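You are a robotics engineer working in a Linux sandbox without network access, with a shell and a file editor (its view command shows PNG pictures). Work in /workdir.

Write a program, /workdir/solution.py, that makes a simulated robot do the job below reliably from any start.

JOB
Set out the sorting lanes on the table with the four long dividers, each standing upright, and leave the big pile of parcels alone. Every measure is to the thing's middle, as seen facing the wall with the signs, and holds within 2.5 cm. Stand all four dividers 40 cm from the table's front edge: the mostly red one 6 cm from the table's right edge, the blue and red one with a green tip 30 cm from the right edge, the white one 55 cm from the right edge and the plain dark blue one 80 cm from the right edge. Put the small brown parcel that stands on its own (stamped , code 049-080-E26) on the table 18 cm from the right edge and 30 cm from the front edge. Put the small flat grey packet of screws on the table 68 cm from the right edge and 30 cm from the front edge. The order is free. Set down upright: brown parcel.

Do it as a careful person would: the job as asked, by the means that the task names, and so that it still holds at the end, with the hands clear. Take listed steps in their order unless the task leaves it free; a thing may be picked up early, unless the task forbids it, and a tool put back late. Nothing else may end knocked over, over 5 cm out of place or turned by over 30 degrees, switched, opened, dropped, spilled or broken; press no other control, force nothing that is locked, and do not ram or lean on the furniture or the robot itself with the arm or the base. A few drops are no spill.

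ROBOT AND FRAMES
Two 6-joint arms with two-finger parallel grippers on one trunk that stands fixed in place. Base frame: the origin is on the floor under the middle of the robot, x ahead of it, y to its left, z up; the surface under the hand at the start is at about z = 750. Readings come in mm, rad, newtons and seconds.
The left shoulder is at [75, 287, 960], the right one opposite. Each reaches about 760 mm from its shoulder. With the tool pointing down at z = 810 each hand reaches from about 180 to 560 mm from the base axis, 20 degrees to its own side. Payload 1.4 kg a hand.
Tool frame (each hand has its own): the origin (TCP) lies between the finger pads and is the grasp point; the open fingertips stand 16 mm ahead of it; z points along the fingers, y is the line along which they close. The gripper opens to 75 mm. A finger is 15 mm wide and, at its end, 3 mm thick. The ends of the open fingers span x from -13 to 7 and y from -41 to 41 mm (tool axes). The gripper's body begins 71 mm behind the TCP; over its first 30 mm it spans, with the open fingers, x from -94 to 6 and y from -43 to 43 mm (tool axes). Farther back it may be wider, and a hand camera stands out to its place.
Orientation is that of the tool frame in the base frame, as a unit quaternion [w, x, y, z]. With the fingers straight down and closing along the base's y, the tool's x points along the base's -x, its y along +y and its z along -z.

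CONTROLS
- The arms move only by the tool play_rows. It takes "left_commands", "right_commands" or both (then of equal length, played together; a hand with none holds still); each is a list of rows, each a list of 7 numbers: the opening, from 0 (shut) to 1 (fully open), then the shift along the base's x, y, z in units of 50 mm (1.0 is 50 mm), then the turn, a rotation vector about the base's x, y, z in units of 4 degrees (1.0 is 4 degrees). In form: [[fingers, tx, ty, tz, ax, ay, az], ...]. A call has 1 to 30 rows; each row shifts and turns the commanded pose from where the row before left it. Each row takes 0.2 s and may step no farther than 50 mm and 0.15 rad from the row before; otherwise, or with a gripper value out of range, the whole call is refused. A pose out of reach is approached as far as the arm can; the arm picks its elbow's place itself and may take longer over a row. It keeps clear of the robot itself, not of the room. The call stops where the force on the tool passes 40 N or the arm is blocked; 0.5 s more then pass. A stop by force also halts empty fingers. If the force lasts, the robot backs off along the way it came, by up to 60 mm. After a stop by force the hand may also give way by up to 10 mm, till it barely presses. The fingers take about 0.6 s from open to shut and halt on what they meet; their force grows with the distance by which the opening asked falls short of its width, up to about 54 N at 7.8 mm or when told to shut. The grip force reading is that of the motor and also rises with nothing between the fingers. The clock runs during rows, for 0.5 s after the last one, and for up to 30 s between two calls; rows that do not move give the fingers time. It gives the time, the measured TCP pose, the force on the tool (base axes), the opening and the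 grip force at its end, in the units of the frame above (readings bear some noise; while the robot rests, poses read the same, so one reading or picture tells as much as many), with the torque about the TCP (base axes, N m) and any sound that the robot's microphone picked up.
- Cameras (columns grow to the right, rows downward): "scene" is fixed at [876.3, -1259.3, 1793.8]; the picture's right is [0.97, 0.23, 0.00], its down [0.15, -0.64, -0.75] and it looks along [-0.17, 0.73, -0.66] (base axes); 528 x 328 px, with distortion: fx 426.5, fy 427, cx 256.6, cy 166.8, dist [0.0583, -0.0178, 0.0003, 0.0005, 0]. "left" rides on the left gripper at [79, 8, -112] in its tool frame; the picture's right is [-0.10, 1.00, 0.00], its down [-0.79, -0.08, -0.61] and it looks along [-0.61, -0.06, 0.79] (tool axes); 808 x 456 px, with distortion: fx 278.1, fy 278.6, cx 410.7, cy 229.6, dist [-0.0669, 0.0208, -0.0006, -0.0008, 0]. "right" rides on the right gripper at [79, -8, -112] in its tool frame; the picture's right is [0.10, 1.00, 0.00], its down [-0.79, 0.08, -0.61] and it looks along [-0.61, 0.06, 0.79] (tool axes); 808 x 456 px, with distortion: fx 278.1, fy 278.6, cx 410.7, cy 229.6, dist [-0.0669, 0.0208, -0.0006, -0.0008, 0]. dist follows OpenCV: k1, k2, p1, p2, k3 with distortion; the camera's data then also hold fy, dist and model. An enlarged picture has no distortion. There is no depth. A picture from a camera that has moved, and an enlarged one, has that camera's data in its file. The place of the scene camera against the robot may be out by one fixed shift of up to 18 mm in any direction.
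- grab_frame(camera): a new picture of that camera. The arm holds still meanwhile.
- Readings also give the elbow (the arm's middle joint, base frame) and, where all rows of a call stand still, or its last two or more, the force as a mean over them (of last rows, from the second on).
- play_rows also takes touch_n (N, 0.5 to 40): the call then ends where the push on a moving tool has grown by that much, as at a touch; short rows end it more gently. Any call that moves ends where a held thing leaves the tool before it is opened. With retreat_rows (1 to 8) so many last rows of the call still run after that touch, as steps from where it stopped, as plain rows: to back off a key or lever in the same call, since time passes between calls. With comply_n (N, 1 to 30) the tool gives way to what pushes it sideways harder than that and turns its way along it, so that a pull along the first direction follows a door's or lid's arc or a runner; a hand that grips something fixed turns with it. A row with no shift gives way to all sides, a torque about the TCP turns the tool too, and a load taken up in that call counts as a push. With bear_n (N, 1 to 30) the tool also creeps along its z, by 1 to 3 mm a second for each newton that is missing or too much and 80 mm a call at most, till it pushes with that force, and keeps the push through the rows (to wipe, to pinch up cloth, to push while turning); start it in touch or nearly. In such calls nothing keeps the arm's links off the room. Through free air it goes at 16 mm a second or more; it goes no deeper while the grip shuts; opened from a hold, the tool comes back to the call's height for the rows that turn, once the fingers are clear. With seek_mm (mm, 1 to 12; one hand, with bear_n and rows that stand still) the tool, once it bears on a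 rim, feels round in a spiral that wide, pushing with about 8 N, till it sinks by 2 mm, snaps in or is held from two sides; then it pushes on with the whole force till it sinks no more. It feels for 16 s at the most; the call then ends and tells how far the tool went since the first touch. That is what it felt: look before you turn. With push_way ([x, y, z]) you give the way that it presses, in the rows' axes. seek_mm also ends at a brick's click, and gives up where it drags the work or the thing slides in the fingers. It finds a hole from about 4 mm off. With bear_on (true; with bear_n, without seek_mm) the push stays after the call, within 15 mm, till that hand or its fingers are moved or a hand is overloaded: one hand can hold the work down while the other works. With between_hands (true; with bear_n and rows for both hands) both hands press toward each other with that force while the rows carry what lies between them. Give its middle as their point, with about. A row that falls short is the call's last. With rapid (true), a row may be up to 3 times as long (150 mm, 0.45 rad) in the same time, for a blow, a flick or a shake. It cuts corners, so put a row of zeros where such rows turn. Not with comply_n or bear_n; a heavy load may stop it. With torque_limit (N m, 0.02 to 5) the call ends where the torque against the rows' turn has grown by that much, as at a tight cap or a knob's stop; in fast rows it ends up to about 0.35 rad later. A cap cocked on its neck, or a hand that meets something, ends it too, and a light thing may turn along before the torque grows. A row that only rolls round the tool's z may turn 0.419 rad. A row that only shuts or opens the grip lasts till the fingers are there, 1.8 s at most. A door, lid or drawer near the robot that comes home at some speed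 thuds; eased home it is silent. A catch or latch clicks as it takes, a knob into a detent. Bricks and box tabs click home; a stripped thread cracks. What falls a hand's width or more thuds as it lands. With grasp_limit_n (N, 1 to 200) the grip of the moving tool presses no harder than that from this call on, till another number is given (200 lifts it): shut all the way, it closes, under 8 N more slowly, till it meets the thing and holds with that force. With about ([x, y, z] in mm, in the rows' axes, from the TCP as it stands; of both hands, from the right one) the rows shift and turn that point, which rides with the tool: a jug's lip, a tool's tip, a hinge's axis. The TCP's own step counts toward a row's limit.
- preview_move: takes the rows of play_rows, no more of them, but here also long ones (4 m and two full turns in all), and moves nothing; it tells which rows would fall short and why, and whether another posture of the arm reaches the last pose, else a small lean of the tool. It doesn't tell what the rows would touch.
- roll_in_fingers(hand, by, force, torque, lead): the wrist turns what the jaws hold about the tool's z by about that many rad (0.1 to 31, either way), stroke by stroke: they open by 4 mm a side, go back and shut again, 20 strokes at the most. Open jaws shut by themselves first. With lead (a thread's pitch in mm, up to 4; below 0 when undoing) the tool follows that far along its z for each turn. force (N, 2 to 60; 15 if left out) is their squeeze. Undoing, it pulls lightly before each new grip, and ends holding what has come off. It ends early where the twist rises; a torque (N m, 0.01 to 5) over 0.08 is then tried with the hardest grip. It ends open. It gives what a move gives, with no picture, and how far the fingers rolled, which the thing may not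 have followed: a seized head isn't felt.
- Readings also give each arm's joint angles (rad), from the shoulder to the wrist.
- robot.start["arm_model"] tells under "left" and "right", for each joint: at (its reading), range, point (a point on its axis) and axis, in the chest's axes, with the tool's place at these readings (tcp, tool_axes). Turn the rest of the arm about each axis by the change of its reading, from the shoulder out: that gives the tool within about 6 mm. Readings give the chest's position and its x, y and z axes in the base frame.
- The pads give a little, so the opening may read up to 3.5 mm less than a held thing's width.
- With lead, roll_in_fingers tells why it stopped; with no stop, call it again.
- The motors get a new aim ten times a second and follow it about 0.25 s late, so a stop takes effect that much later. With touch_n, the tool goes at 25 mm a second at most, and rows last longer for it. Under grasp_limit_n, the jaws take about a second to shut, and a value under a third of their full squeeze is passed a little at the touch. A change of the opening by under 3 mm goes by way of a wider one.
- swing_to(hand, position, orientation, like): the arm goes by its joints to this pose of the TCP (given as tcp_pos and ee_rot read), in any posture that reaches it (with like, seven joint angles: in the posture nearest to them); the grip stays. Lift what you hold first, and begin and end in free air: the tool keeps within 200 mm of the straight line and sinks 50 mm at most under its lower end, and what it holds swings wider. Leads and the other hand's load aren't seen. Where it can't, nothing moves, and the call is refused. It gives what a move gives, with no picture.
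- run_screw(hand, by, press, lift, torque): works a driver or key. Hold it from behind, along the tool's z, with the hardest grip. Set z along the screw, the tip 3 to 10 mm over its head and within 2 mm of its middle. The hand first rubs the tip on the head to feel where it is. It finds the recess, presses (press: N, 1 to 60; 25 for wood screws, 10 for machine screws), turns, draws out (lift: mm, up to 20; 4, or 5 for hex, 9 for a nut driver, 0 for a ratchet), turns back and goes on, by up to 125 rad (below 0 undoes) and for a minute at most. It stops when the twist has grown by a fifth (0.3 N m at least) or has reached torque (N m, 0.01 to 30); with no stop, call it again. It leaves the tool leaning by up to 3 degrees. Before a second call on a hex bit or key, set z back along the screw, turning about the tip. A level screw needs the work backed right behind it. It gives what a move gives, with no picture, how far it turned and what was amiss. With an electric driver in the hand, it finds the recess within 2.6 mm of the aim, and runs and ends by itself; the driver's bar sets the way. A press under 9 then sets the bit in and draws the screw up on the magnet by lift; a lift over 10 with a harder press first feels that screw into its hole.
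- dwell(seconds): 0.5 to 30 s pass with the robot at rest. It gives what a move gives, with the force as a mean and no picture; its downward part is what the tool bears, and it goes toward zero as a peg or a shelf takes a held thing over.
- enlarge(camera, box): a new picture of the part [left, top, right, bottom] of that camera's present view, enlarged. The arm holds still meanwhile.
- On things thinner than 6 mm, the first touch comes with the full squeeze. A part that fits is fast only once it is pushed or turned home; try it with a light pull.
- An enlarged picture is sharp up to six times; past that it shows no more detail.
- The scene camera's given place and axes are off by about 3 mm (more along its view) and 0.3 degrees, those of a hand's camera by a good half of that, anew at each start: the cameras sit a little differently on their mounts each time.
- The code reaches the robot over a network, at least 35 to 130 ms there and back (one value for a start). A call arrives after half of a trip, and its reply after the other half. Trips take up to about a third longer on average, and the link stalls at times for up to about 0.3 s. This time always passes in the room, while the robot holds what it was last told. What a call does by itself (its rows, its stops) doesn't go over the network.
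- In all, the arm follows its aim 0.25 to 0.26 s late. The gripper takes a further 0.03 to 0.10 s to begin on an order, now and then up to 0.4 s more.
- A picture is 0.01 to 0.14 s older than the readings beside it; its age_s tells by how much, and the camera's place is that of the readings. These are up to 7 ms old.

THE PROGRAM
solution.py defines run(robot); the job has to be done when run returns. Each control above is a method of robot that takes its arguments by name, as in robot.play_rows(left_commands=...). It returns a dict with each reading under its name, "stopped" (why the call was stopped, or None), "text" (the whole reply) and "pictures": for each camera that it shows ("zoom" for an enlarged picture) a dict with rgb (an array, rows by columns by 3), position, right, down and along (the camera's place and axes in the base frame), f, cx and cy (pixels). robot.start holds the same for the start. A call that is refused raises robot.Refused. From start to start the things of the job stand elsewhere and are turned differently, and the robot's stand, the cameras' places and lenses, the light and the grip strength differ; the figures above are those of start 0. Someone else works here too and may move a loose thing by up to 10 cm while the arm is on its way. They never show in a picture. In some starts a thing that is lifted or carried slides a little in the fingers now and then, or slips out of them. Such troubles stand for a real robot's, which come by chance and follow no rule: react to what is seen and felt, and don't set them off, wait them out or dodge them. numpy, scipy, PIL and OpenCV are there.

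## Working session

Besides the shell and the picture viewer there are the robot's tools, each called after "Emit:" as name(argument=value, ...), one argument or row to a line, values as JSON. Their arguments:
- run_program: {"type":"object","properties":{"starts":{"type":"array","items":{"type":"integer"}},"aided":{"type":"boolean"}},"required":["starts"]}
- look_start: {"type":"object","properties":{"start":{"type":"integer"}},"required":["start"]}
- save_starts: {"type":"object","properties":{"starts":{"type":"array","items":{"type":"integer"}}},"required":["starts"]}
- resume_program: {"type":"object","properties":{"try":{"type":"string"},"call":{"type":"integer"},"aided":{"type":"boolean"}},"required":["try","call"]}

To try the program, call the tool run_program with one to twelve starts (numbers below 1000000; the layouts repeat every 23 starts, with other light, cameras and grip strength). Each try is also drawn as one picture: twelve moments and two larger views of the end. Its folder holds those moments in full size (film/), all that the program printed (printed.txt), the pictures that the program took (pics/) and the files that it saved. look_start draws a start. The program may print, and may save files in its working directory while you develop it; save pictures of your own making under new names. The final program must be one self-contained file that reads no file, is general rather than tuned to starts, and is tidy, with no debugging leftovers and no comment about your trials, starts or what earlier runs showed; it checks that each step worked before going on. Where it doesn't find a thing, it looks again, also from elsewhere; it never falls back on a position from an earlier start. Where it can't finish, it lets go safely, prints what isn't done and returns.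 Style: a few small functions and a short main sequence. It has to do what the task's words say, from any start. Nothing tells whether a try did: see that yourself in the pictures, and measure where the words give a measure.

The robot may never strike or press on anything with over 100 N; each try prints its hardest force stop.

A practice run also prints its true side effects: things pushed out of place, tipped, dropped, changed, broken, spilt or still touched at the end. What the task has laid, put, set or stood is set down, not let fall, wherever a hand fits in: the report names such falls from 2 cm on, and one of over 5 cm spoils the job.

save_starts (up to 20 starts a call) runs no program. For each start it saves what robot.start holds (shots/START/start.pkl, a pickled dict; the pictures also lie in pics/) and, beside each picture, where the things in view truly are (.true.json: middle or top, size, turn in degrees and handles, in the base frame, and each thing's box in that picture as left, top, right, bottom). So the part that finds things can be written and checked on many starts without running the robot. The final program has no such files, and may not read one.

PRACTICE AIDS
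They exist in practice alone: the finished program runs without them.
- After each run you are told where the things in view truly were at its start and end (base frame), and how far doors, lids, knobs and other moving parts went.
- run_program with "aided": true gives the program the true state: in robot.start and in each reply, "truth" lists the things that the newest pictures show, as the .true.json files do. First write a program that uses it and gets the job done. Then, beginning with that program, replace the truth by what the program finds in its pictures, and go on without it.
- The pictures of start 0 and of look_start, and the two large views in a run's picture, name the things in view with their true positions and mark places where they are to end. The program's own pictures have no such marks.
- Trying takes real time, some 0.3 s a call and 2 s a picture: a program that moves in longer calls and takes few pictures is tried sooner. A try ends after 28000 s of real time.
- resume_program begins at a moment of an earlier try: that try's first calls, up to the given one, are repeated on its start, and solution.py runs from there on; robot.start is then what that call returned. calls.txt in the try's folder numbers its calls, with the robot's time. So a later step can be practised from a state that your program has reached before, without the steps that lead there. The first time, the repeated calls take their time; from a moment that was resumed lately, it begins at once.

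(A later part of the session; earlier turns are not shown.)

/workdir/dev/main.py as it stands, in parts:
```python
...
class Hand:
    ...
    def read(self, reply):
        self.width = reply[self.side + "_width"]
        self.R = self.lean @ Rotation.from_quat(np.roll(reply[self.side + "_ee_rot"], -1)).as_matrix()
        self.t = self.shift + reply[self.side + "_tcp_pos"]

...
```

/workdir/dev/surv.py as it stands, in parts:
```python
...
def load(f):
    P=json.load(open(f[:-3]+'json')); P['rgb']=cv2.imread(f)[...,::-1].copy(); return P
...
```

Emit:
run_program(
  starts=[213,1000,207,1004],
  aided=true,
)

```text
start 213: the program ran to its end; ended at 57 s after 36 calls; force stops 0; side effects: none; picture: runs/053_start213/film.png
truly, at the start (base frame, mm): divider middle [642.0, -386.0, 786.0], turned -90.0 degrees; sorting table top [745.0, 0.0, 750.0], turned -90.0 degrees; parcel middle [300.0, -210.0, 790.0], turned 0.0 degrees; green-tipped divider middle [646.0, -50.0, 786.0], turned -90.0 degrees; divider middle [537.0, 126.0, 786.0], turned -90.0 degrees; screw packet middle [419.0, 282.0, 758.0], turned 37.0 degrees; divider middle [639.0, 399.0, 786.0], turned -90.0 degrees
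truly, at the end (base frame, mm): divider middle [642.0, -386.0, 786.0], turned -90.0 degrees; sorting table top [745.0, 0.0, 750.0], turned -90.0 degrees; parcel middle [300.0, -210.0, 790.0], turned 0.0 degrees; green-tipped divider middle [646.0, -50.0, 786.0], turned -90.0 degrees; divider middle [537.0, 126.0, 786.0], turned -90.0 degrees; screw packet middle [419.0, 282.0, 758.0], turned 37.0 degrees; divider middle [639.0, 399.0, 786.0], turned -90.0 degrees

start 1000: the program ran to its end; ended at 57 s after 36 calls; force stops 0; side effects: none; picture: runs/053_start1000/film.png
truly, at the start (base frame, mm): divider middle [613.0, -383.0, 786.0], turned -90.0 degrees; sorting table top [745.0, 50.0, 750.0], turned -90.0 degrees; parcel middle [300.0, -160.0, 790.0], turned 0.0 degrees; green-tipped divider middle [601.0, -65.0, 786.0], turned -90.0 degrees; divider middle [650.0, 213.0, 786.0], turned -90.0 degrees; screw packet middle [451.0, 308.0, 758.0], turned 26.0 degrees; divider middle [471.0, 508.0, 786.0], turned -90.0 degrees
truly, at the end (base frame, mm): divider middle [613.0, -383.0, 786.0], turned -90.0 degrees; sorting table top [745.0, 50.0, 750.0], turned -90.0 degrees; parcel middle [300.0, -160.0, 790.0], turned 0.0 degrees; green-tipped divider middle [601.0, -65.0, 786.0], turned -90.0 degrees; divider middle [650.0, 213.0, 786.0], turned -90.0 degrees; screw packet middle [451.0, 308.0, 758.0], turned 26.0 degrees; divider middle [471.0, 508.0, 786.0], turned -90.0 degrees

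start 207: the program ran to its end; ended at 57 s after 36 calls; force stops 0; side effects: none; picture: runs/053_start207/film.png
truly, at the start (base frame, mm): divider middle [685.0, -332.0, 786.0], turned -90.0 degrees; sorting table top [795.0, -50.0, 750.0], turned -90.0 degrees; parcel middle [350.0, -260.0, 790.0], turned 0.0 degrees; green-tipped divider middle [632.0, -135.0, 786.0], turned -90.0 degrees; divider middle [633.0, 59.0, 786.0], turned -90.0 degrees; screw packet middle [311.0, 254.0, 758.0], turned -10.0 degrees; divider middle [658.0, 401.0, 786.0], turned -90.0 degrees
truly, at the end (base frame, mm): divider middle [685.0, -332.0, 786.0], turned -90.0 degrees; parcel middle [350.0, -260.0, 790.0], turned 0.0 degrees; green-tipped divider middle [632.0, -135.0, 786.0], turned -90.0 degrees; divider middle [633.0, 59.0, 786.0], turned -90.0 degrees; screw packet middle [311.0, 254.0, 758.0], turned -10.0 degrees; divider middle [658.0, 401.0, 786.0], turned -90.0 degrees

start 1004: the program ran to its end; ended at 58 s after 36 calls; force stops 0; side effects: none; picture: runs/053_start1004/film.png
truly, at the start (base frame, mm): divider middle [648.0, -337.0, 786.0], turned -90.0 degrees; sorting table top [845.0, 50.0, 750.0], turned -90.0 degrees; parcel middle [400.0, -160.0, 790.0], turned 0.0 degrees; green-tipped divider middle [569.0, 6.0, 786.0], turned -90.0 degrees; divider middle [641.0, 172.0, 786.0], turned -90.0 degrees; screw packet middle [334.0, 312.0, 758.0], turned 101.0 degrees; divider middle [543.0, 419.0, 786.0], turned -90.0 degrees
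truly, at the end (base frame, mm): divider middle [648.0, -337.0, 786.0], turned -90.0 degrees; sorting table top [845.0, 50.0, 750.0], turned -90.0 degrees; parcel middle [400.0, -160.0, 790.0], turned 0.0 degrees; green-tipped divider middle [569.0, 6.0, 786.0], turned -90.0 degrees; divider middle [641.0, 172.0, 786.0], turned -90.0 degrees; screw packet middle [334.0, 312.0, 758.0], turned 101.0 degrees; divider middle [543.0, 419.0, 786.0], turned -90.0 degrees
```

```bash
cd /workdir && cp dev/main.py solution.py && for d in runs/053_start*; do echo == $d; cut -c1-150 $d/log.txt | grep -E "survey|LOOKOUT|CORNER|LOST|STOP|Trace|Error"; done
```

```text
== runs/053_start1000
LOOKOUT (230, 470, 950, -22)
CORNER [ 199. -483. 1084.] along 18.1 [423.  59.] 0.96
survey True table [ 119. -463.  750.] 0.01 off [ 2. -3. -0.]
LOOKOUT (210, 490, 960, -18)
CORNER [ 166. -495. 1095.] along 22.3 [439.  71.] 0.97
survey True table [ 119. -465.  750.] 0.01 off [ 0. -5.  0.]
LOOKOUT (250, 460, 940, -25)
CORNER [ 224. -461. 1074.] along 15.4 [403.  52.] 0.95
survey True table [ 125. -469.  750.] 0.36 off [-0. -6. -0.]
LOOKOUT (220, 450, 960, -20)
CORNER [ 186. -456. 1091.] along 20.0 [396.  61.] 0.95
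survey True table [ 121. -469.  750.] 0.16 off [-1. -7. -0.]
== runs/053_start1004
LOOKOUT (230, 470, 950, -22)
CORNER [ 204. -482. 1080.] along 15.2 [400. 166.] 0.92
survey True table [ 217. -464.  750.] -0.20 off [ 2. -3. -0.]
LOOKOUT (210, 490, 960, -18)
CORNER [ 170. -495. 1091.] along 22.7 [410. 157.] 0.83
survey True table [ 218. -466.  750.] 0.01 off [ 1. -3.  0.]
LOOKOUT (250, 460, 940, -25)
CORNER [ 226. -466. 1076.] along 16.1 [389. 141.] 0.92
survey True table [ 220. -467.  750.] 0.04 off [ 2. -4. -0.]
LOOKOUT (220, 450, 960, -20)
CORNER [ 181. -454. 1092.] along 20.7 [375. 156.] 0.91
survey True table [ 220. -469.  750.] 0.07 off [ 1. -7.  0.]
== runs/053_start207
LOOKOUT (230, 470, 950, -22)
CORNER [ 200. -481. 1085.] along 16.9 [313. 104.] 0.90
survey True table [ 166. -560.  750.] 0.12 off [-4.  2.  0.]
LOOKOUT (210, 490, 960, -18)
CORNER [ 168. -493. 1089.] along 23.4 [331.  97.] 0.92
survey True table [ 165. -562.  750.] 0.11 off [-5.  0.  0.]
LOOKOUT (250, 460, 940, -25)
CORNER [ 224. -464. 1076.] along 16.2 [301.  79.] 0.90
survey True table [ 164. -562.  750.] 0.15 off [-6.  1.  0.]
LOOKOUT (220, 450, 960, -20)
CORNER [ 182. -461. 1090.] along 21.5 [300.  89.] 0.91
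survey True table [ 163. -563.  750.] 0.13 off [-8. -0.  0.]
== runs/053_start213
LOOKOUT (230, 470, 950, -22)
CORNER [ 195. -480. 1076.] along 20.2 [377.  48.] 0.90
survey True table [ 122. -517.  750.] 0.22 off [-1. -4. -0.]
LOOKOUT (210, 490, 960, -18)
CORNER [ 162. -495. 1086.] along 21.2 [395.  76.] 0.93
survey True table [ 119. -516.  750.] 0.01 off [-1. -5. -0.]
LOOKOUT (250, 460, 940, -25)
CORNER [ 224. -467. 1069.] along 13.9 [369.  48.] 0.90
survey True table [ 117. -515.  750.] -0.10 off [-2. -5. -0.]
LOOKOUT (220, 450, 960, -20)
CORNER [ 177. -455. 1089.] along 19.0 [357.  68.] 0.90
survey True table [ 116. -514.  750.] -0.06 off [-2. -5.  0.]
```

```bash
cd /workdir && sed -i 's/^CORNER_LOOKOUTS = .*/CORNER_LOOKOUTS = ((230, 480, 975, -15), (220, 450, 960, -20), (250, 460, 940, -25))/' dev/main.py && cp dev/main.py solution.py && cp dev/main.py dev/main_054.py && python3 -c "import ast;ast.parse(open('solution.py').read())" && grep -n "^CORNER\|^import\|^from\|open(" solution.py; python3 -m pyflakes solution.py 2>&1 | head
```

```text
7:from itertools import product
9:import cv2
10:import numpy as np
11:from scipy.spatial.transform import Rotation
32:CORNER_LOOKOUTS = ((230, 480, 975, -15), (220, 450, 960, -20), (250, 460, 940, -25))
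python3.13: No module named pyflakes
```

Emit:
run_program(
  starts=[1012,1013,1014,1015,1016,1017,1018,1019,1020,1021,1022,1023],
)

```text
start 1012: the program ran to its end; ended at 312 s after 264 calls; force stops 0; side effects: none; picture: runs/054_start1012/film.png
truly, at the start (base frame, mm): divider middle [685.0, -332.0, 786.0], turned -90.0 degrees; sorting table top [795.0, -50.0, 750.0], turned -90.0 degrees; parcel middle [350.0, -260.0, 790.0], turned 0.0 degrees; green-tipped divider middle [632.0, -135.0, 786.0], turned -90.0 degrees; divider middle [633.0, 59.0, 786.0], turned -90.0 degrees; screw packet middle [311.0, 254.0, 758.0], turned -10.0 degrees; divider middle [658.0, 401.0, 786.0], turned -90.0 degrees
truly, at the end (base frame, mm): divider middle [573.0, -500.0, 786.0], turned -91.0 degrees; sorting table top [795.0, -50.0, 750.0], turned -90.0 degrees; parcel middle [473.0, -376.0, 790.0], turned -1.0 degrees; green-tipped divider middle [568.0, -256.0, 786.0], turned -90.0 degrees; divider middle [570.0, -12.0, 786.0], turned -91.0 degrees; screw packet middle [468.0, 121.0, 758.0], turned -2.0 degrees; divider middle [569.0, 240.0, 786.0], turned -90.0 degrees

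start 1013: the program ran to its end; ended at 456 s after 394 calls; force stops 0; side effects: none; picture: runs/054_start1013/film.png
truly, at the start (base frame, mm): divider middle [633.0, -294.0, 786.0], turned -90.0 degrees; sorting table top [795.0, 0.0, 750.0], turned -90.0 degrees; parcel middle [350.0, -210.0, 790.0], turned 0.0 degrees; green-tipped divider middle [571.0, -106.0, 786.0], turned -90.0 degrees; divider middle [566.0, 197.0, 786.0], turned -90.0 degrees; screw packet middle [415.0, 309.0, 758.0], turned 90.0 degrees; divider middle [705.0, 475.0, 786.0], turned -90.0 degrees
truly, at the end (base frame, mm): divider middle [569.0, -453.0, 786.0], turned -91.0 degrees; parcel middle [474.0, -328.0, 790.0], turned -1.0 degrees; green-tipped divider middle [571.0, -210.0, 786.0], turned -91.0 degrees; divider middle [568.0, 37.0, 786.0], turned -91.0 degrees; screw packet middle [475.0, 168.0, 758.0], turned -179.0 degrees; divider middle [570.0, 287.0, 786.0], turned -91.0 degrees

start 1014: the program ran to its end; ended at 307 s after 278 calls; force stops 0; side effects: none; picture: runs/054_start1014/film.png
truly, at the start (base frame, mm): divider middle [625.0, -279.0, 786.0], turned -90.0 degrees; sorting table top [745.0, 0.0, 750.0], turned -90.0 degrees; parcel middle [300.0, -210.0, 790.0], turned 0.0 degrees; green-tipped divider middle [534.0, -4.0, 786.0], turned -90.0 degrees; divider middle [537.0, 72.0, 786.0], turned -90.0 degrees; screw packet middle [385.0, 236.0, 758.0], turned 82.0 degrees; divider middle [566.0, 392.0, 786.0], turned -90.0 degrees
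truly, at the end (base frame, mm): divider middle [534.0, -452.0, 786.0], turned -91.0 degrees; parcel middle [423.0, -327.0, 790.0], turned -1.0 degrees; green-tipped divider middle [534.0, -207.0, 786.0], turned -91.0 degrees; divider middle [533.0, 44.0, 786.0], turned -90.0 degrees; screw packet middle [430.0, 172.0, 758.0], turned 0.0 degrees; divider middle [530.0, 289.0, 786.0], turned -90.0 degrees

start 1015: the program ran to its end; ended at 402 s after 371 calls; force stops 0; side effects: none; picture: runs/054_start1015/film.png
truly, at the start (base frame, mm): divider middle [565.0, -365.0, 786.0], turned -90.0 degrees; sorting table top [845.0, -50.0, 750.0], turned -90.0 degrees; parcel middle [400.0, -260.0, 790.0], turned 0.0 degrees; green-tipped divider middle [558.0, -73.0, 786.0], turned -90.0 degrees; divider middle [748.0, 130.0, 786.0], turned -90.0 degrees; screw packet middle [346.0, 273.0, 758.0], turned -74.0 degrees; divider middle [615.0, 362.0, 786.0], turned -90.0 degrees
truly, at the end (base frame, mm): divider middle [620.0, -501.0, 786.0], turned -90.0 degrees; sorting table top [845.0, -50.0, 750.0], turned -90.0 degrees; parcel middle [522.0, -383.0, 790.0], turned 0.0 degrees; green-tipped divider middle [621.0, -258.0, 786.0], turned -91.0 degrees; divider middle [623.0, -15.0, 786.0], turned -91.0 degrees; screw packet middle [520.0, 113.0, 758.0], turned 1.0 degrees; divider middle [620.0, 237.0, 786.0], turned -90.0 degrees

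start 1016: the program ran to its end; ended at 660 s after 619 calls; force stops 0; side effects: none; picture: runs/054_start1016/film.png
truly, at the start (base frame, mm): divider middle [686.0, -418.0, 786.0], turned -90.0 degrees; sorting table top [795.0, -50.0, 750.0], turned -90.0 degrees; parcel middle [350.0, -260.0, 790.0], turned 0.0 degrees; green-tipped divider middle [628.0, -70.0, 786.0], turned -90.0 degrees; divider middle [652.0, 84.0, 786.0], turned -90.0 degrees; screw packet middle [432.0, 194.0, 758.0], turned 75.0 degrees; divider middle [291.0, 164.0, 801.0], turned -90.0 degrees
truly, at the end (base frame, mm): divider middle [575.0, -504.0, 786.0], turned -90.0 degrees; sorting table top [795.0, -50.0, 750.0], turned -90.0 degrees; parcel middle [474.0, -376.0, 790.0], turned -1.0 degrees; green-tipped divider middle [570.0, -261.0, 786.0], turned -91.0 degrees; divider middle [568.0, -13.0, 786.0], turned -91.0 degrees; screw packet middle [464.0, 117.0, 758.0], turned 0.0 degrees; divider middle [569.0, 330.0, 786.0], turned -90.0 degrees
Not done: the blue divider is not at its place.

start 1017: the program ran to its end; ended at 364 s after 366 calls; force stops 0; side effects: none; picture: runs/054_start1017/film.png
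truly, at the start (base frame, mm): divider middle [685.0, -302.0, 786.0], turned -90.0 degrees; sorting table top [845.0, 50.0, 750.0], turned -90.0 degrees; parcel middle [400.0, -160.0, 790.0], turned 0.0 degrees; green-tipped divider middle [659.0, -5.0, 786.0], turned -90.0 degrees; divider middle [614.0, 253.0, 786.0], turned -90.0 degrees; screw packet middle [398.0, 381.0, 758.0], turned 54.0 degrees; divider middle [533.0, 529.0, 786.0], turned -90.0 degrees
truly, at the end (base frame, mm): divider middle [623.0, -399.0, 786.0], turned -90.0 degrees; parcel middle [523.0, -270.0, 790.0], turned -1.0 degrees; green-tipped divider middle [618.0, -157.0, 786.0], turned -91.0 degrees; divider middle [622.0, 91.0, 786.0], turned -91.0 degrees; screw packet middle [521.0, 225.0, 758.0], turned 2.0 degrees; divider middle [615.0, 349.0, 786.0], turned -91.0 degrees

start 1018: the program ran to its end; ended at 285 s after 263 calls; force stops 0; side effects: none; picture: runs/054_start1018/film.png
truly, at the start (base frame, mm): divider middle [642.0, -386.0, 786.0], turned -90.0 degrees; sorting table top [745.0, 0.0, 750.0], turned -90.0 degrees; parcel middle [300.0, -210.0, 790.0], turned 0.0 degrees; green-tipped divider middle [646.0, -50.0, 786.0], turned -90.0 degrees; divider middle [537.0, 126.0, 786.0], turned -90.0 degrees; screw packet middle [419.0, 282.0, 758.0], turned 37.0 degrees; divider middle [639.0, 399.0, 786.0], turned -90.0 degrees
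truly, at the end (base frame, mm): divider middle [526.0, -444.0, 786.0], turned -86.0 degrees; sorting table top [745.0, 0.0, 750.0], turned -90.0 degrees; parcel middle [427.0, -332.0, 790.0], turned -1.0 degrees; green-tipped divider middle [534.0, -212.0, 786.0], turned -91.0 degrees; divider middle [535.0, 38.0, 786.0], turned -89.0 degrees; screw packet middle [423.0, 175.0, 758.0], turned -1.0 degrees; divider middle [533.0, 286.0, 786.0], turned -90.0 degrees

start 1019: the program ran to its end; ended at 274 s after 244 calls; force stops 0; side effects: none; picture: runs/054_start1019/film.png
truly, at the start (base frame, mm): divider middle [684.0, -315.0, 786.0], turned -90.0 degrees; sorting table top [845.0, 50.0, 750.0], turned -90.0 degrees; parcel middle [400.0, -160.0, 790.0], turned 0.0 degrees; green-tipped divider middle [656.0, -59.0, 786.0], turned -90.0 degrees; divider middle [714.0, 115.0, 786.0], turned -90.0 degrees; screw packet middle [364.0, 285.0, 758.0], turned -122.0 degrees; divider middle [685.0, 401.0, 786.0], turned -90.0 degrees
truly, at the end (base frame, mm): divider middle [618.0, -405.0, 786.0], turned -91.0 degrees; sorting table top [845.0, 50.0, 750.0], turned -90.0 degrees; parcel middle [524.0, -275.0, 790.0], turned -1.0 degrees; green-tipped divider middle [619.0, -160.0, 786.0], turned -90.0 degrees; divider middle [621.0, 84.0, 786.0], turned -92.0 degrees; screw packet middle [520.0, 222.0, 758.0], turned -180.0 degrees; divider middle [619.0, 337.0, 786.0], turned -91.0 degrees

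start 1020: the program ran to its end; ended at 292 s after 258 calls; force stops 0; side effects: none; picture: runs/054_start1020/film.png
truly, at the start (base frame, mm): divider middle [607.0, -332.0, 786.0], turned -90.0 degrees; sorting table top [795.0, 50.0, 750.0], turned -90.0 degrees; parcel middle [350.0, -160.0, 790.0], turned 0.0 degrees; green-tipped divider middle [674.0, -58.0, 786.0], turned -90.0 degrees; divider middle [659.0, 169.0, 786.0], turned -90.0 degrees; screw packet middle [383.0, 305.0, 758.0], turned -122.0 degrees; divider middle [631.0, 525.0, 786.0], turned -90.0 degrees
truly, at the end (base frame, mm): divider middle [569.0, -400.0, 786.0], turned -91.0 degrees; sorting table top [795.0, 50.0, 750.0], turned -90.0 degrees; parcel middle [470.0, -274.0, 790.0], turned -1.0 degrees; green-tipped divider middle [570.0, -160.0, 786.0], turned -91.0 degrees; divider middle [570.0, 88.0, 786.0], turned -90.0 degrees; screw packet middle [476.0, 224.0, 758.0], turned 179.0 degrees; divider middle [573.0, 340.0, 786.0], turned -90.0 degrees

start 1021: the program ran to its end; ended at 303 s after 269 calls; force stops 0; side effects: none; picture: runs/054_start1021/film.png
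truly, at the start (base frame, mm): divider middle [715.0, -259.0, 786.0], turned -90.0 degrees; sorting table top [845.0, 50.0, 750.0], turned -90.0 degrees; parcel middle [400.0, -160.0, 790.0], turned 0.0 degrees; green-tipped divider middle [649.0, -80.0, 786.0], turned -90.0 degrees; divider middle [569.0, 114.0, 786.0], turned -90.0 degrees; screw packet middle [343.0, 306.0, 758.0], turned 154.0 degrees; divider middle [514.0, 454.0, 786.0], turned -90.0 degrees
truly, at the end (base frame, mm): divider middle [625.0, -402.0, 786.0], turned -91.0 degrees; parcel middle [523.0, -274.0, 790.0], turned -1.0 degrees; green-tipped divider middle [621.0, -164.0, 786.0], turned -91.0 degrees; divider middle [622.0, 90.0, 786.0], turned -89.0 degrees; screw packet middle [521.0, 220.0, 758.0], turned -179.0 degrees; divider middle [619.0, 342.0, 786.0], turned -90.0 degrees

start 1022: the program ran to its end; ended at 300 s after 265 calls; force stops 0; side effects: none; picture: runs/054_start1022/film.png
truly, at the start (base frame, mm): divider middle [546.0, -288.0, 786.0], turned -90.0 degrees; sorting table top [795.0, 50.0, 750.0], turned -90.0 degrees; parcel middle [350.0, -160.0, 790.0], turned 0.0 degrees; green-tipped divider middle [636.0, -50.0, 786.0], turned -90.0 degrees; divider middle [593.0, 217.0, 786.0], turned -90.0 degrees; screw packet middle [339.0, 397.0, 758.0], turned -51.0 degrees; divider middle [460.0, 485.0, 786.0], turned -90.0 degrees
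truly, at the end (base frame, mm): divider middle [570.0, -402.0, 786.0], turned -91.0 degrees; sorting table top [795.0, 50.0, 750.0], turned -90.0 degrees; parcel middle [471.0, -279.0, 790.0], turned 1.0 degrees; green-tipped divider middle [568.0, -163.0, 786.0], turned -90.0 degrees; divider middle [573.0, 86.0, 786.0], turned -90.0 degrees; screw packet middle [468.0, 223.0, 758.0], turned 0.0 degrees; divider middle [567.0, 340.0, 786.0], turned -90.0 degrees

start 1023: the program ran to its end; ended at 295 s after 274 calls; force stops 0; side effects: none; picture: runs/054_start1023/film.png
truly, at the start (base frame, mm): divider middle [613.0, -383.0, 786.0], turned -90.0 degrees; sorting table top [745.0, 50.0, 750.0], turned -90.0 degrees; parcel middle [300.0, -160.0, 790.0], turned 0.0 degrees; green-tipped divider middle [601.0, -65.0, 786.0], turned -90.0 degrees; divider middle [650.0, 213.0, 786.0], turned -90.0 degrees; screw packet middle [451.0, 308.0, 758.0], turned 26.0 degrees; divider middle [471.0, 508.0, 786.0], turned -90.0 degrees
truly, at the end (base frame, mm): divider middle [531.0, -402.0, 786.0], turned -91.0 degrees; parcel middle [423.0, -279.0, 790.0], turned 0.0 degrees; green-tipped divider middle [531.0, -162.0, 786.0], turned -90.0 degrees; divider middle [532.0, 85.0, 786.0], turned -91.0 degrees; screw packet middle [417.0, 224.0, 758.0], turned -1.0 degrees; divider middle [528.0, 338.0, 786.0], turned -91.0 degrees
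```

View /workdir/runs/054_start1016/film.png

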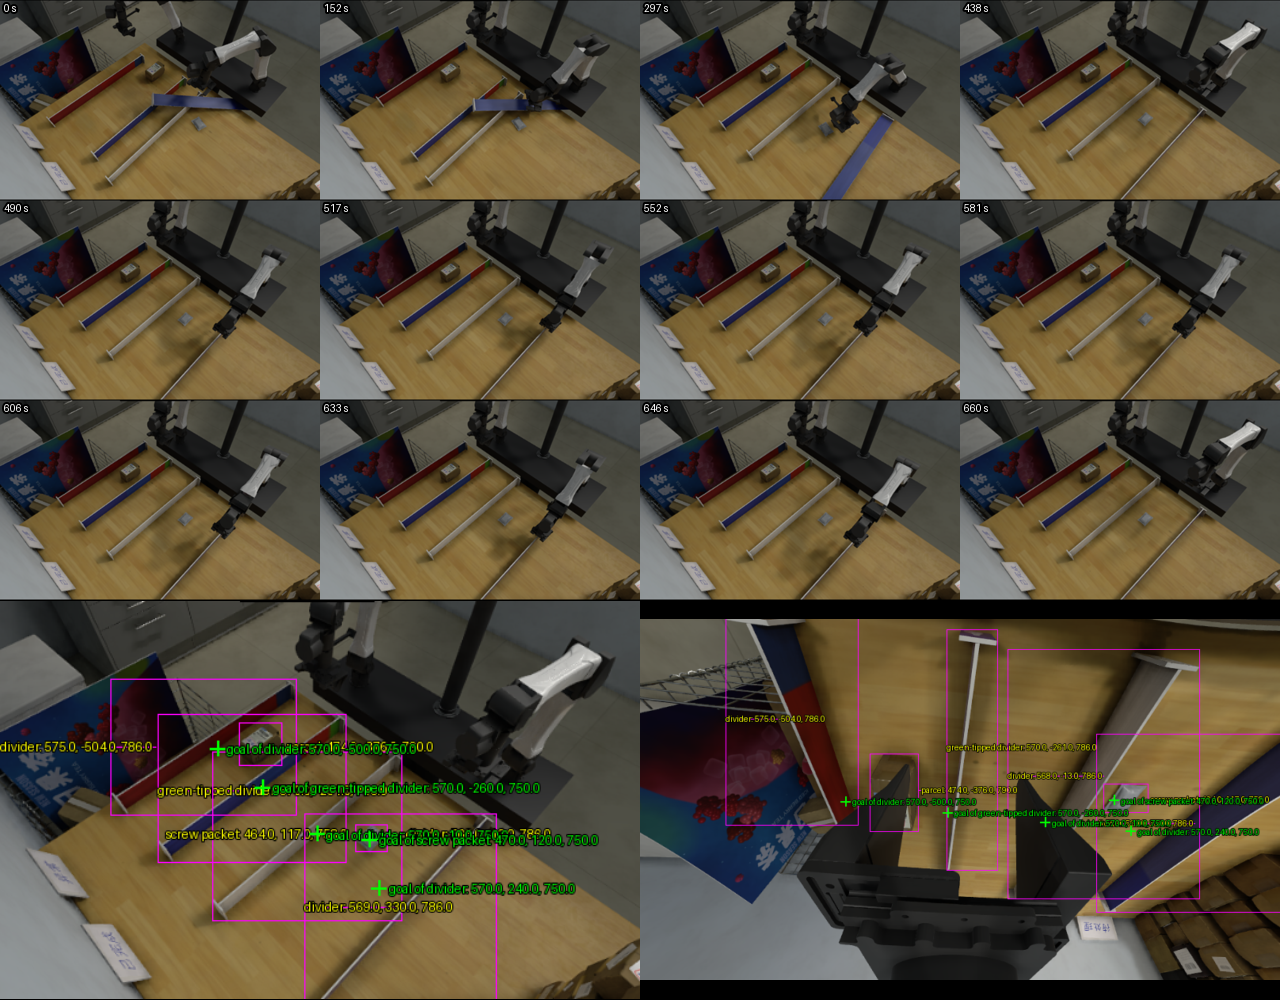

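```bash
cd /workdir; ls runs/054_start1016; cat runs/054_start1016/printed.txt; ls runs/054_start1016/pics | wc -l; ls runs/054_start1016/pics | tail -30; tail -30 runs/054_start1016/calls.txt
```

```text
calls.txt
film
film.png
pics
printed.txt
solution.py
Not done: the blue divider is not at its place.
556
616_right.json
616_right.png
617_left.json
617_left.png
618_scene.json
618_scene.png
621_right.json
621_right.png
622_left.json
622_left.png
623_scene.json
623_scene.png
626_right.json
626_right.png
627_left.json
627_left.png
628_scene.json
628_scene.png
631_right.json
631_right.png
632_left.json
632_left.png
633_scene.json
633_scene.png
637_right.json
637_right.png
638_left.json
638_left.png
639_scene.json
639_scene.png
590 637.6 s play_rows
591 637.8 s grab_frame
592 638.0 s grab_frame
593 638.2 s grab_frame
594 640.4 s play_rows
595 641.3 s play_rows
596 641.4 s grab_frame
597 641.7 s grab_frame
598 641.9 s grab_frame
599 644.2 s play_rows
600 645.0 s play_rows
601 645.1 s grab_frame
602 645.4 s grab_frame
603 645.6 s grab_frame
604 647.7 s play_rows
605 648.5 s play_rows
606 648.7 s grab_frame
607 648.9 s grab_frame
608 649.2 s grab_frame
609 651.8 s play_rows
610 652.7 s play_rows
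611 652.8 s grab_frame
612 653.0 s grab_frame
613 653.3 s grab_frame
614 655.7 s play_rows
615 656.8 s play_rows
616 659.0 s play_rows
617 659.1 s grab_frame
618 659.4 s grab_frame
619 659.6 s grab_frame
```

```bash
cd /workdir && python3 - <<'EOF'
import json,glob,numpy as np,cv2
np.set_printoptions(precision=1,suppress=True,linewidth=200)
d='runs/054_start1016'
F=sorted(glob.glob(d+'/pics/*_left.json'))
A=np.array([[-.10,1,0],[-.79,-.08,-.61],[-.61,-.06,.79]])
for f in F[48:]:
    P=json.load(open(f)); C=np.array([P['right'],P['down'],P['along']]).T; R=C@A; t=np.array(P['position'])-R@[79,8,-112]
    print(f[-13:-10],t,'pitch %.1f yaw %.1f roll %.1f'%(np.degrees(np.arcsin(R[0,2])),np.degrees(np.arctan2(-R[0,1],R[1,1])),np.degrees(np.arcsin(R[2,1]))))
EOF
```

```text
377 [445.7 329.4 784.8] pitch 19.0 yaw -8.3 roll -0.5
385 [ 266.5  264.1 1017.6] pitch 2.8 yaw -1.8 roll 0.1
391 [447.4 333.4 898.1] pitch 19.6 yaw -2.3 roll 0.5
396 [441.6 334.5 852.8] pitch 19.5 yaw -2.3 roll 0.7
404 [329.9 335.6 874.2] pitch 20.3 yaw -2.3 roll 0.8
409 [358.6 330.4 874.6] pitch 19.1 yaw -2.0 roll 0.5
414 [436.2 331.1 876. ] pitch 19.2 yaw -2.4 roll 0.7
419 [531.5 331.5 877.9] pitch 19.5 yaw -2.3 roll 0.7
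424 [441.9 334.5 874.3] pitch 19.2 yaw -2.4 roll 1.3
430 [ 267.5  262.6 1009.4] pitch 2.5 yaw -1.8 roll 0.0
436 [447.4 333.9 898.4] pitch 19.2 yaw -2.6 roll 0.5
443 [438.9 334.8 851.6] pitch 19.0 yaw -1.8 roll 0.5
451 [349.6 335.5 874.7] pitch 19.6 yaw -2.4 roll 0.7
456 [442.8 331.7 877.5] pitch 19.2 yaw -2.1 roll 0.5
461 [441.1 332.3 851.8] pitch 19.1 yaw -2.2 roll 0.8
468 [347.6 333.7 875.7] pitch 19.5 yaw -2.6 roll 0.8
472 [353.3 333.8 853.7] pitch 19.4 yaw -2.2 roll 0.6
478 [352.4 333.  789.2] pitch 18.6 yaw -2.1 roll 0.5
485 [ 260.1  263.7 1017.1] pitch 2.2 yaw -2.2 roll -0.1
491 [447.7 333.6 898.6] pitch 19.7 yaw -2.6 roll 0.4
496 [530.  333.2 877.6] pitch 19.6 yaw -2.2 roll 1.1
502 [442.9 334.  876.3] pitch 19.3 yaw -2.6 roll 0.8
507 [519.6 332.6 877.9] pitch 19.7 yaw -2.4 roll 0.7
512 [442.5 333.6 874. ] pitch 19.4 yaw -2.5 roll 1.0
516 [374.7 335.  876. ] pitch 19.2 yaw -1.8 roll 1.2
521 [441.5 333.5 876.8] pitch 19.5 yaw -2.5 roll 0.5
527 [ 268.2  258.  1019.4] pitch 2.9 yaw -2.0 roll -0.1
534 [448.9 334.1 897.1] pitch 19.5 yaw -2.7 roll 0.8
539 [523.7 332.3 876.1] pitch 19.2 yaw -2.0 roll 0.6
546 [445.3 335.  877.9] pitch 20.2 yaw -2.5 roll 1.1
553 [441.7 334.1 853.6] pitch 19.7 yaw -2.2 roll 0.8
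560 [354.6 336.2 874.4] pitch 19.7 yaw -2.3 roll 0.9
565 [357.  333.3 852.7] pitch 19.6 yaw -2.1 roll 0.6
574 [356.2 332.2 791. ] pitch 19.3 yaw -2.4 roll 0.8
580 [457.9 333.1 877.8] pitch 19.1 yaw -2.2 roll 0.7
586 [ 266.7  263.4 1018.5] pitch 3.0 yaw -1.6 roll 0.5
593 [447.9 334.5 897.2] pitch 19.5 yaw -2.9 roll 0.1
599 [440.  335.  851.6] pitch 19.0 yaw -1.6 roll 0.8
606 [429.8 331.8 791. ] pitch 20.1 yaw -2.6 roll 1.1
612 [541.9 332.4 876.7] pitch 19.4 yaw -2.1 roll 0.8
617 [442.9 334.3 876.5] pitch 19.4 yaw -2.4 roll 1.1
622 [517.2 333.4 875.6] pitch 19.6 yaw -2.1 roll 0.8
627 [442.6 333.2 874.9] pitch 19.1 yaw -2.5 roll 0.7
632 [530.1 332.1 876.3] pitch 19.5 yaw -2.3 roll 0.7
638 [ 269.7  257.9 1023.1] pitch 4.1 yaw -2.1 roll 0.5
```

```bash
cd /workdir && python3 - <<'EOF'
import cv2,numpy as np
d='runs/054_start1016/pics/'
rows=[]
for n in (396,491):
    r,l,s=[cv2.imread(d+f'{n+k:03d}_{c}.png') for k,c in ((-1,'right'),(0,'left'),(1,'scene'))]
    s=cv2.resize(s,(734,456))
    rows.append(np.hstack([r,l,s]))
im=np.vstack(rows); cv2.imwrite('v/a.png',cv2.resize(im,None,fx=0.8,fy=0.8,interpolation=cv2.INTER_AREA))
EOF
awk '$2>425 && $2<450' runs/054_start1016/calls.txt | tr '\n' ';'
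```

```text
354 426.4 s play_rows;355 428.2 s play_rows;356 428.4 s grab_frame;357 428.6 s grab_frame;358 428.8 s grab_frame;359 431.7 s play_rows;360 432.9 s play_rows;361 433.8 s play_rows;362 435.6 s play_rows;363 437.4 s play_rows;364 437.6 s grab_frame;365 437.8 s grab_frame;366 438.1 s grab_frame;367 443.2 s play_rows;368 445.1 s play_rows;369 445.9 s play_rows;370 446.0 s grab_frame;371 446.4 s grab_frame;372 446.6 s grab_frame;373 448.6 s play_rows;374 449.4 s play_rows;375 449.6 s grab_frame;376 449.9 s grab_frame;
```

View /workdir/v/a.png

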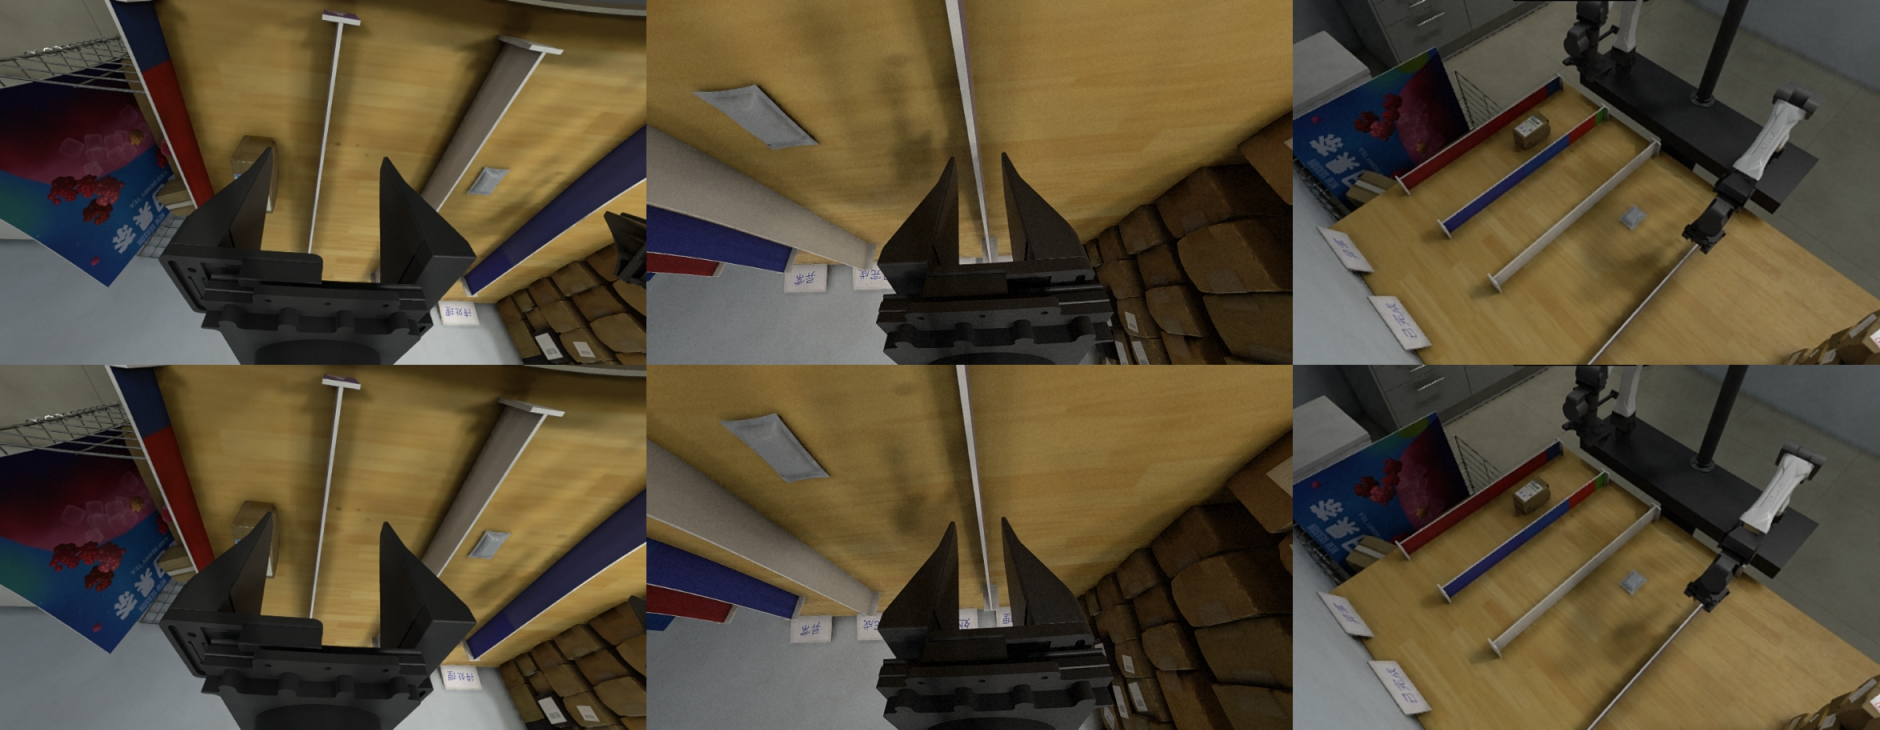

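```bash
cd /workdir && cat > solution.py <<'EOF'
import sys; sys.path.insert(0,"/workdir/dev")
from wrap import run
EOF
cat dev/evl.py; cat dev/t28.py
```

```text
"""Replay stored looks; print the outliers against the truth."""
import sys,pickle,glob; sys.path.insert(0,'/workdir/dev')
from replay import *
fs=sorted(f for p in sys.argv[3:] for f in glob.glob(f'runs/{p}/looks/*.pkl'))[int(sys.argv[1])::int(sys.argv[2])]; E=[]
for f in fs:
    room,focus=restore(f)
    if not all(t.found for t in focus[:1]) and len(focus)==1: room.look(focus,np.inf)
    else: room.look(focus,*[np.inf]*(len(focus)>1))
    for t in room.things:
        tr=wrap.true(t)
        if not tr: continue
        e=t.t-room.off-tr['centre']; ey=(t.yaw-tr['yaw']-(90 if t.is_divider else 0)+90)%180-90 if t.upright else 0
        if t in focus: E.append([room.things.index(t),*e,ey,t.share])
        if np.abs(e).max()>9 or abs(ey)>5 or not t.found: print(f[5:-4],'F' if t in focus else '-',wrap.desc(room,t))
E=np.array(E); np.set_printoptions(precision=1)
for k in range(6): print(k,(E[:,0]==k).sum(),np.percentile(np.abs(E[E[:,0]==k,1:5]),95,axis=0),np.percentile(E[E[:,0]==k,5],[1,10]).round(2).tolist())
"""Support of a divider along its length, per view, with an overlay at two places."""
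import sys,pickle,glob; sys.path.insert(0,'/workdir/dev')
from replay import *
d,n,k=sys.argv[1].split(':'); room,focus=restore(f'runs/{d}/looks/{n}.pkl'); t=room.things[int(k)]
print('before',t.t)
V=[]; f0=main.fit
def fit(views,things,free,r):
    V[:]=views; b=t.t.copy(); f0(views,things,free,r)
    if t in free: print('  fit',len(free),b,'->',t.t)
main.fit=fit; s0=main.support
def sup(views,others,thing):
    r=s0(views,others,thing)
    if thing is t: print('     sup',thing.t,'%.1f'%thing.yaw,np.round(r,2).tolist())
    return r
main.support=sup
room.look(focus,*[np.inf]*(len(focus)>1)); main.fit=f0; main.support=s0
print(wrap.desc(room,t)); others=room.known(but=t); tr=wrap.true(t); true=tr['centre']+room.off; found=t.t.copy(); R=t.R
for dx in range(-150,91,30):
    t.put(R,(true[0]+dx,*found[1:])); print(dx,np.round(support(V,others,t),2).tolist(),[np.round(support([v],others,t),2).tolist() for v in V])
ims=[]
for x in (true[0],found[0]):
    t.put(R,(x,*found[1:]))
    for v in V:
        im=rgb(v); uv=v.pixels.reshape(-1,2); shown,owner=v.cast(uv,others+[t]); own=(owner==len(others))&(shown!=WOOD)&(shown<OTHER)
        own&=(shown!=WHITE)|np.isin(v.cast(uv,others)[0],(WOOD,RED,BLUE,GREEN,BROWN))
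        for p,s in zip(uv[own],shown[own]):
            T=v.tones[p[1],p[0]]; c=(0,255,0) if T[s]>.5 else (255,255,0) if T[DARK]>.5 else (255,0,255)
            cv2.circle(im,tuple(p),1 if v.stride>2 else 0,c,-1)
        ims.append(cv2.resize(im,(660,380),interpolation=cv2.INTER_AREA))
sheet(ims,'v/a.png',3,660,1)
```

Emit:
resume_program(
  try="054_start1016",
  call=363,
  aided=true,
)

```text
start 1016: the program ran to its end; ended at 818 s after 402 calls; force stops 0; side effects: none; picture: runs/055_start1016/film.png
truly, at the start (base frame, mm): divider middle [686.0, -418.0, 786.0], turned -90.0 degrees; sorting table top [795.0, -50.0, 750.0], turned -90.0 degrees; parcel middle [350.0, -260.0, 790.0], turned 0.0 degrees; green-tipped divider middle [628.0, -70.0, 786.0], turned -90.0 degrees; divider middle [652.0, 84.0, 786.0], turned -90.0 degrees; screw packet middle [432.0, 194.0, 758.0], turned 75.0 degrees; divider middle [291.0, 164.0, 801.0], turned -90.0 degrees
truly, at the end (base frame, mm): divider middle [575.0, -504.0, 786.0], turned -90.0 degrees; sorting table top [795.0, -50.0, 750.0], turned -90.0 degrees; parcel middle [474.0, -376.0, 790.0], turned -1.0 degrees; green-tipped divider middle [570.0, -261.0, 786.0], turned -91.0 degrees; divider middle [568.0, -13.0, 786.0], turned -91.0 degrees; screw packet middle [464.0, 117.0, 758.0], turned 0.0 degrees; divider middle [569.0, 330.0, 786.0], turned -90.0 degrees
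Not done: the blue divider is not at its place.
```

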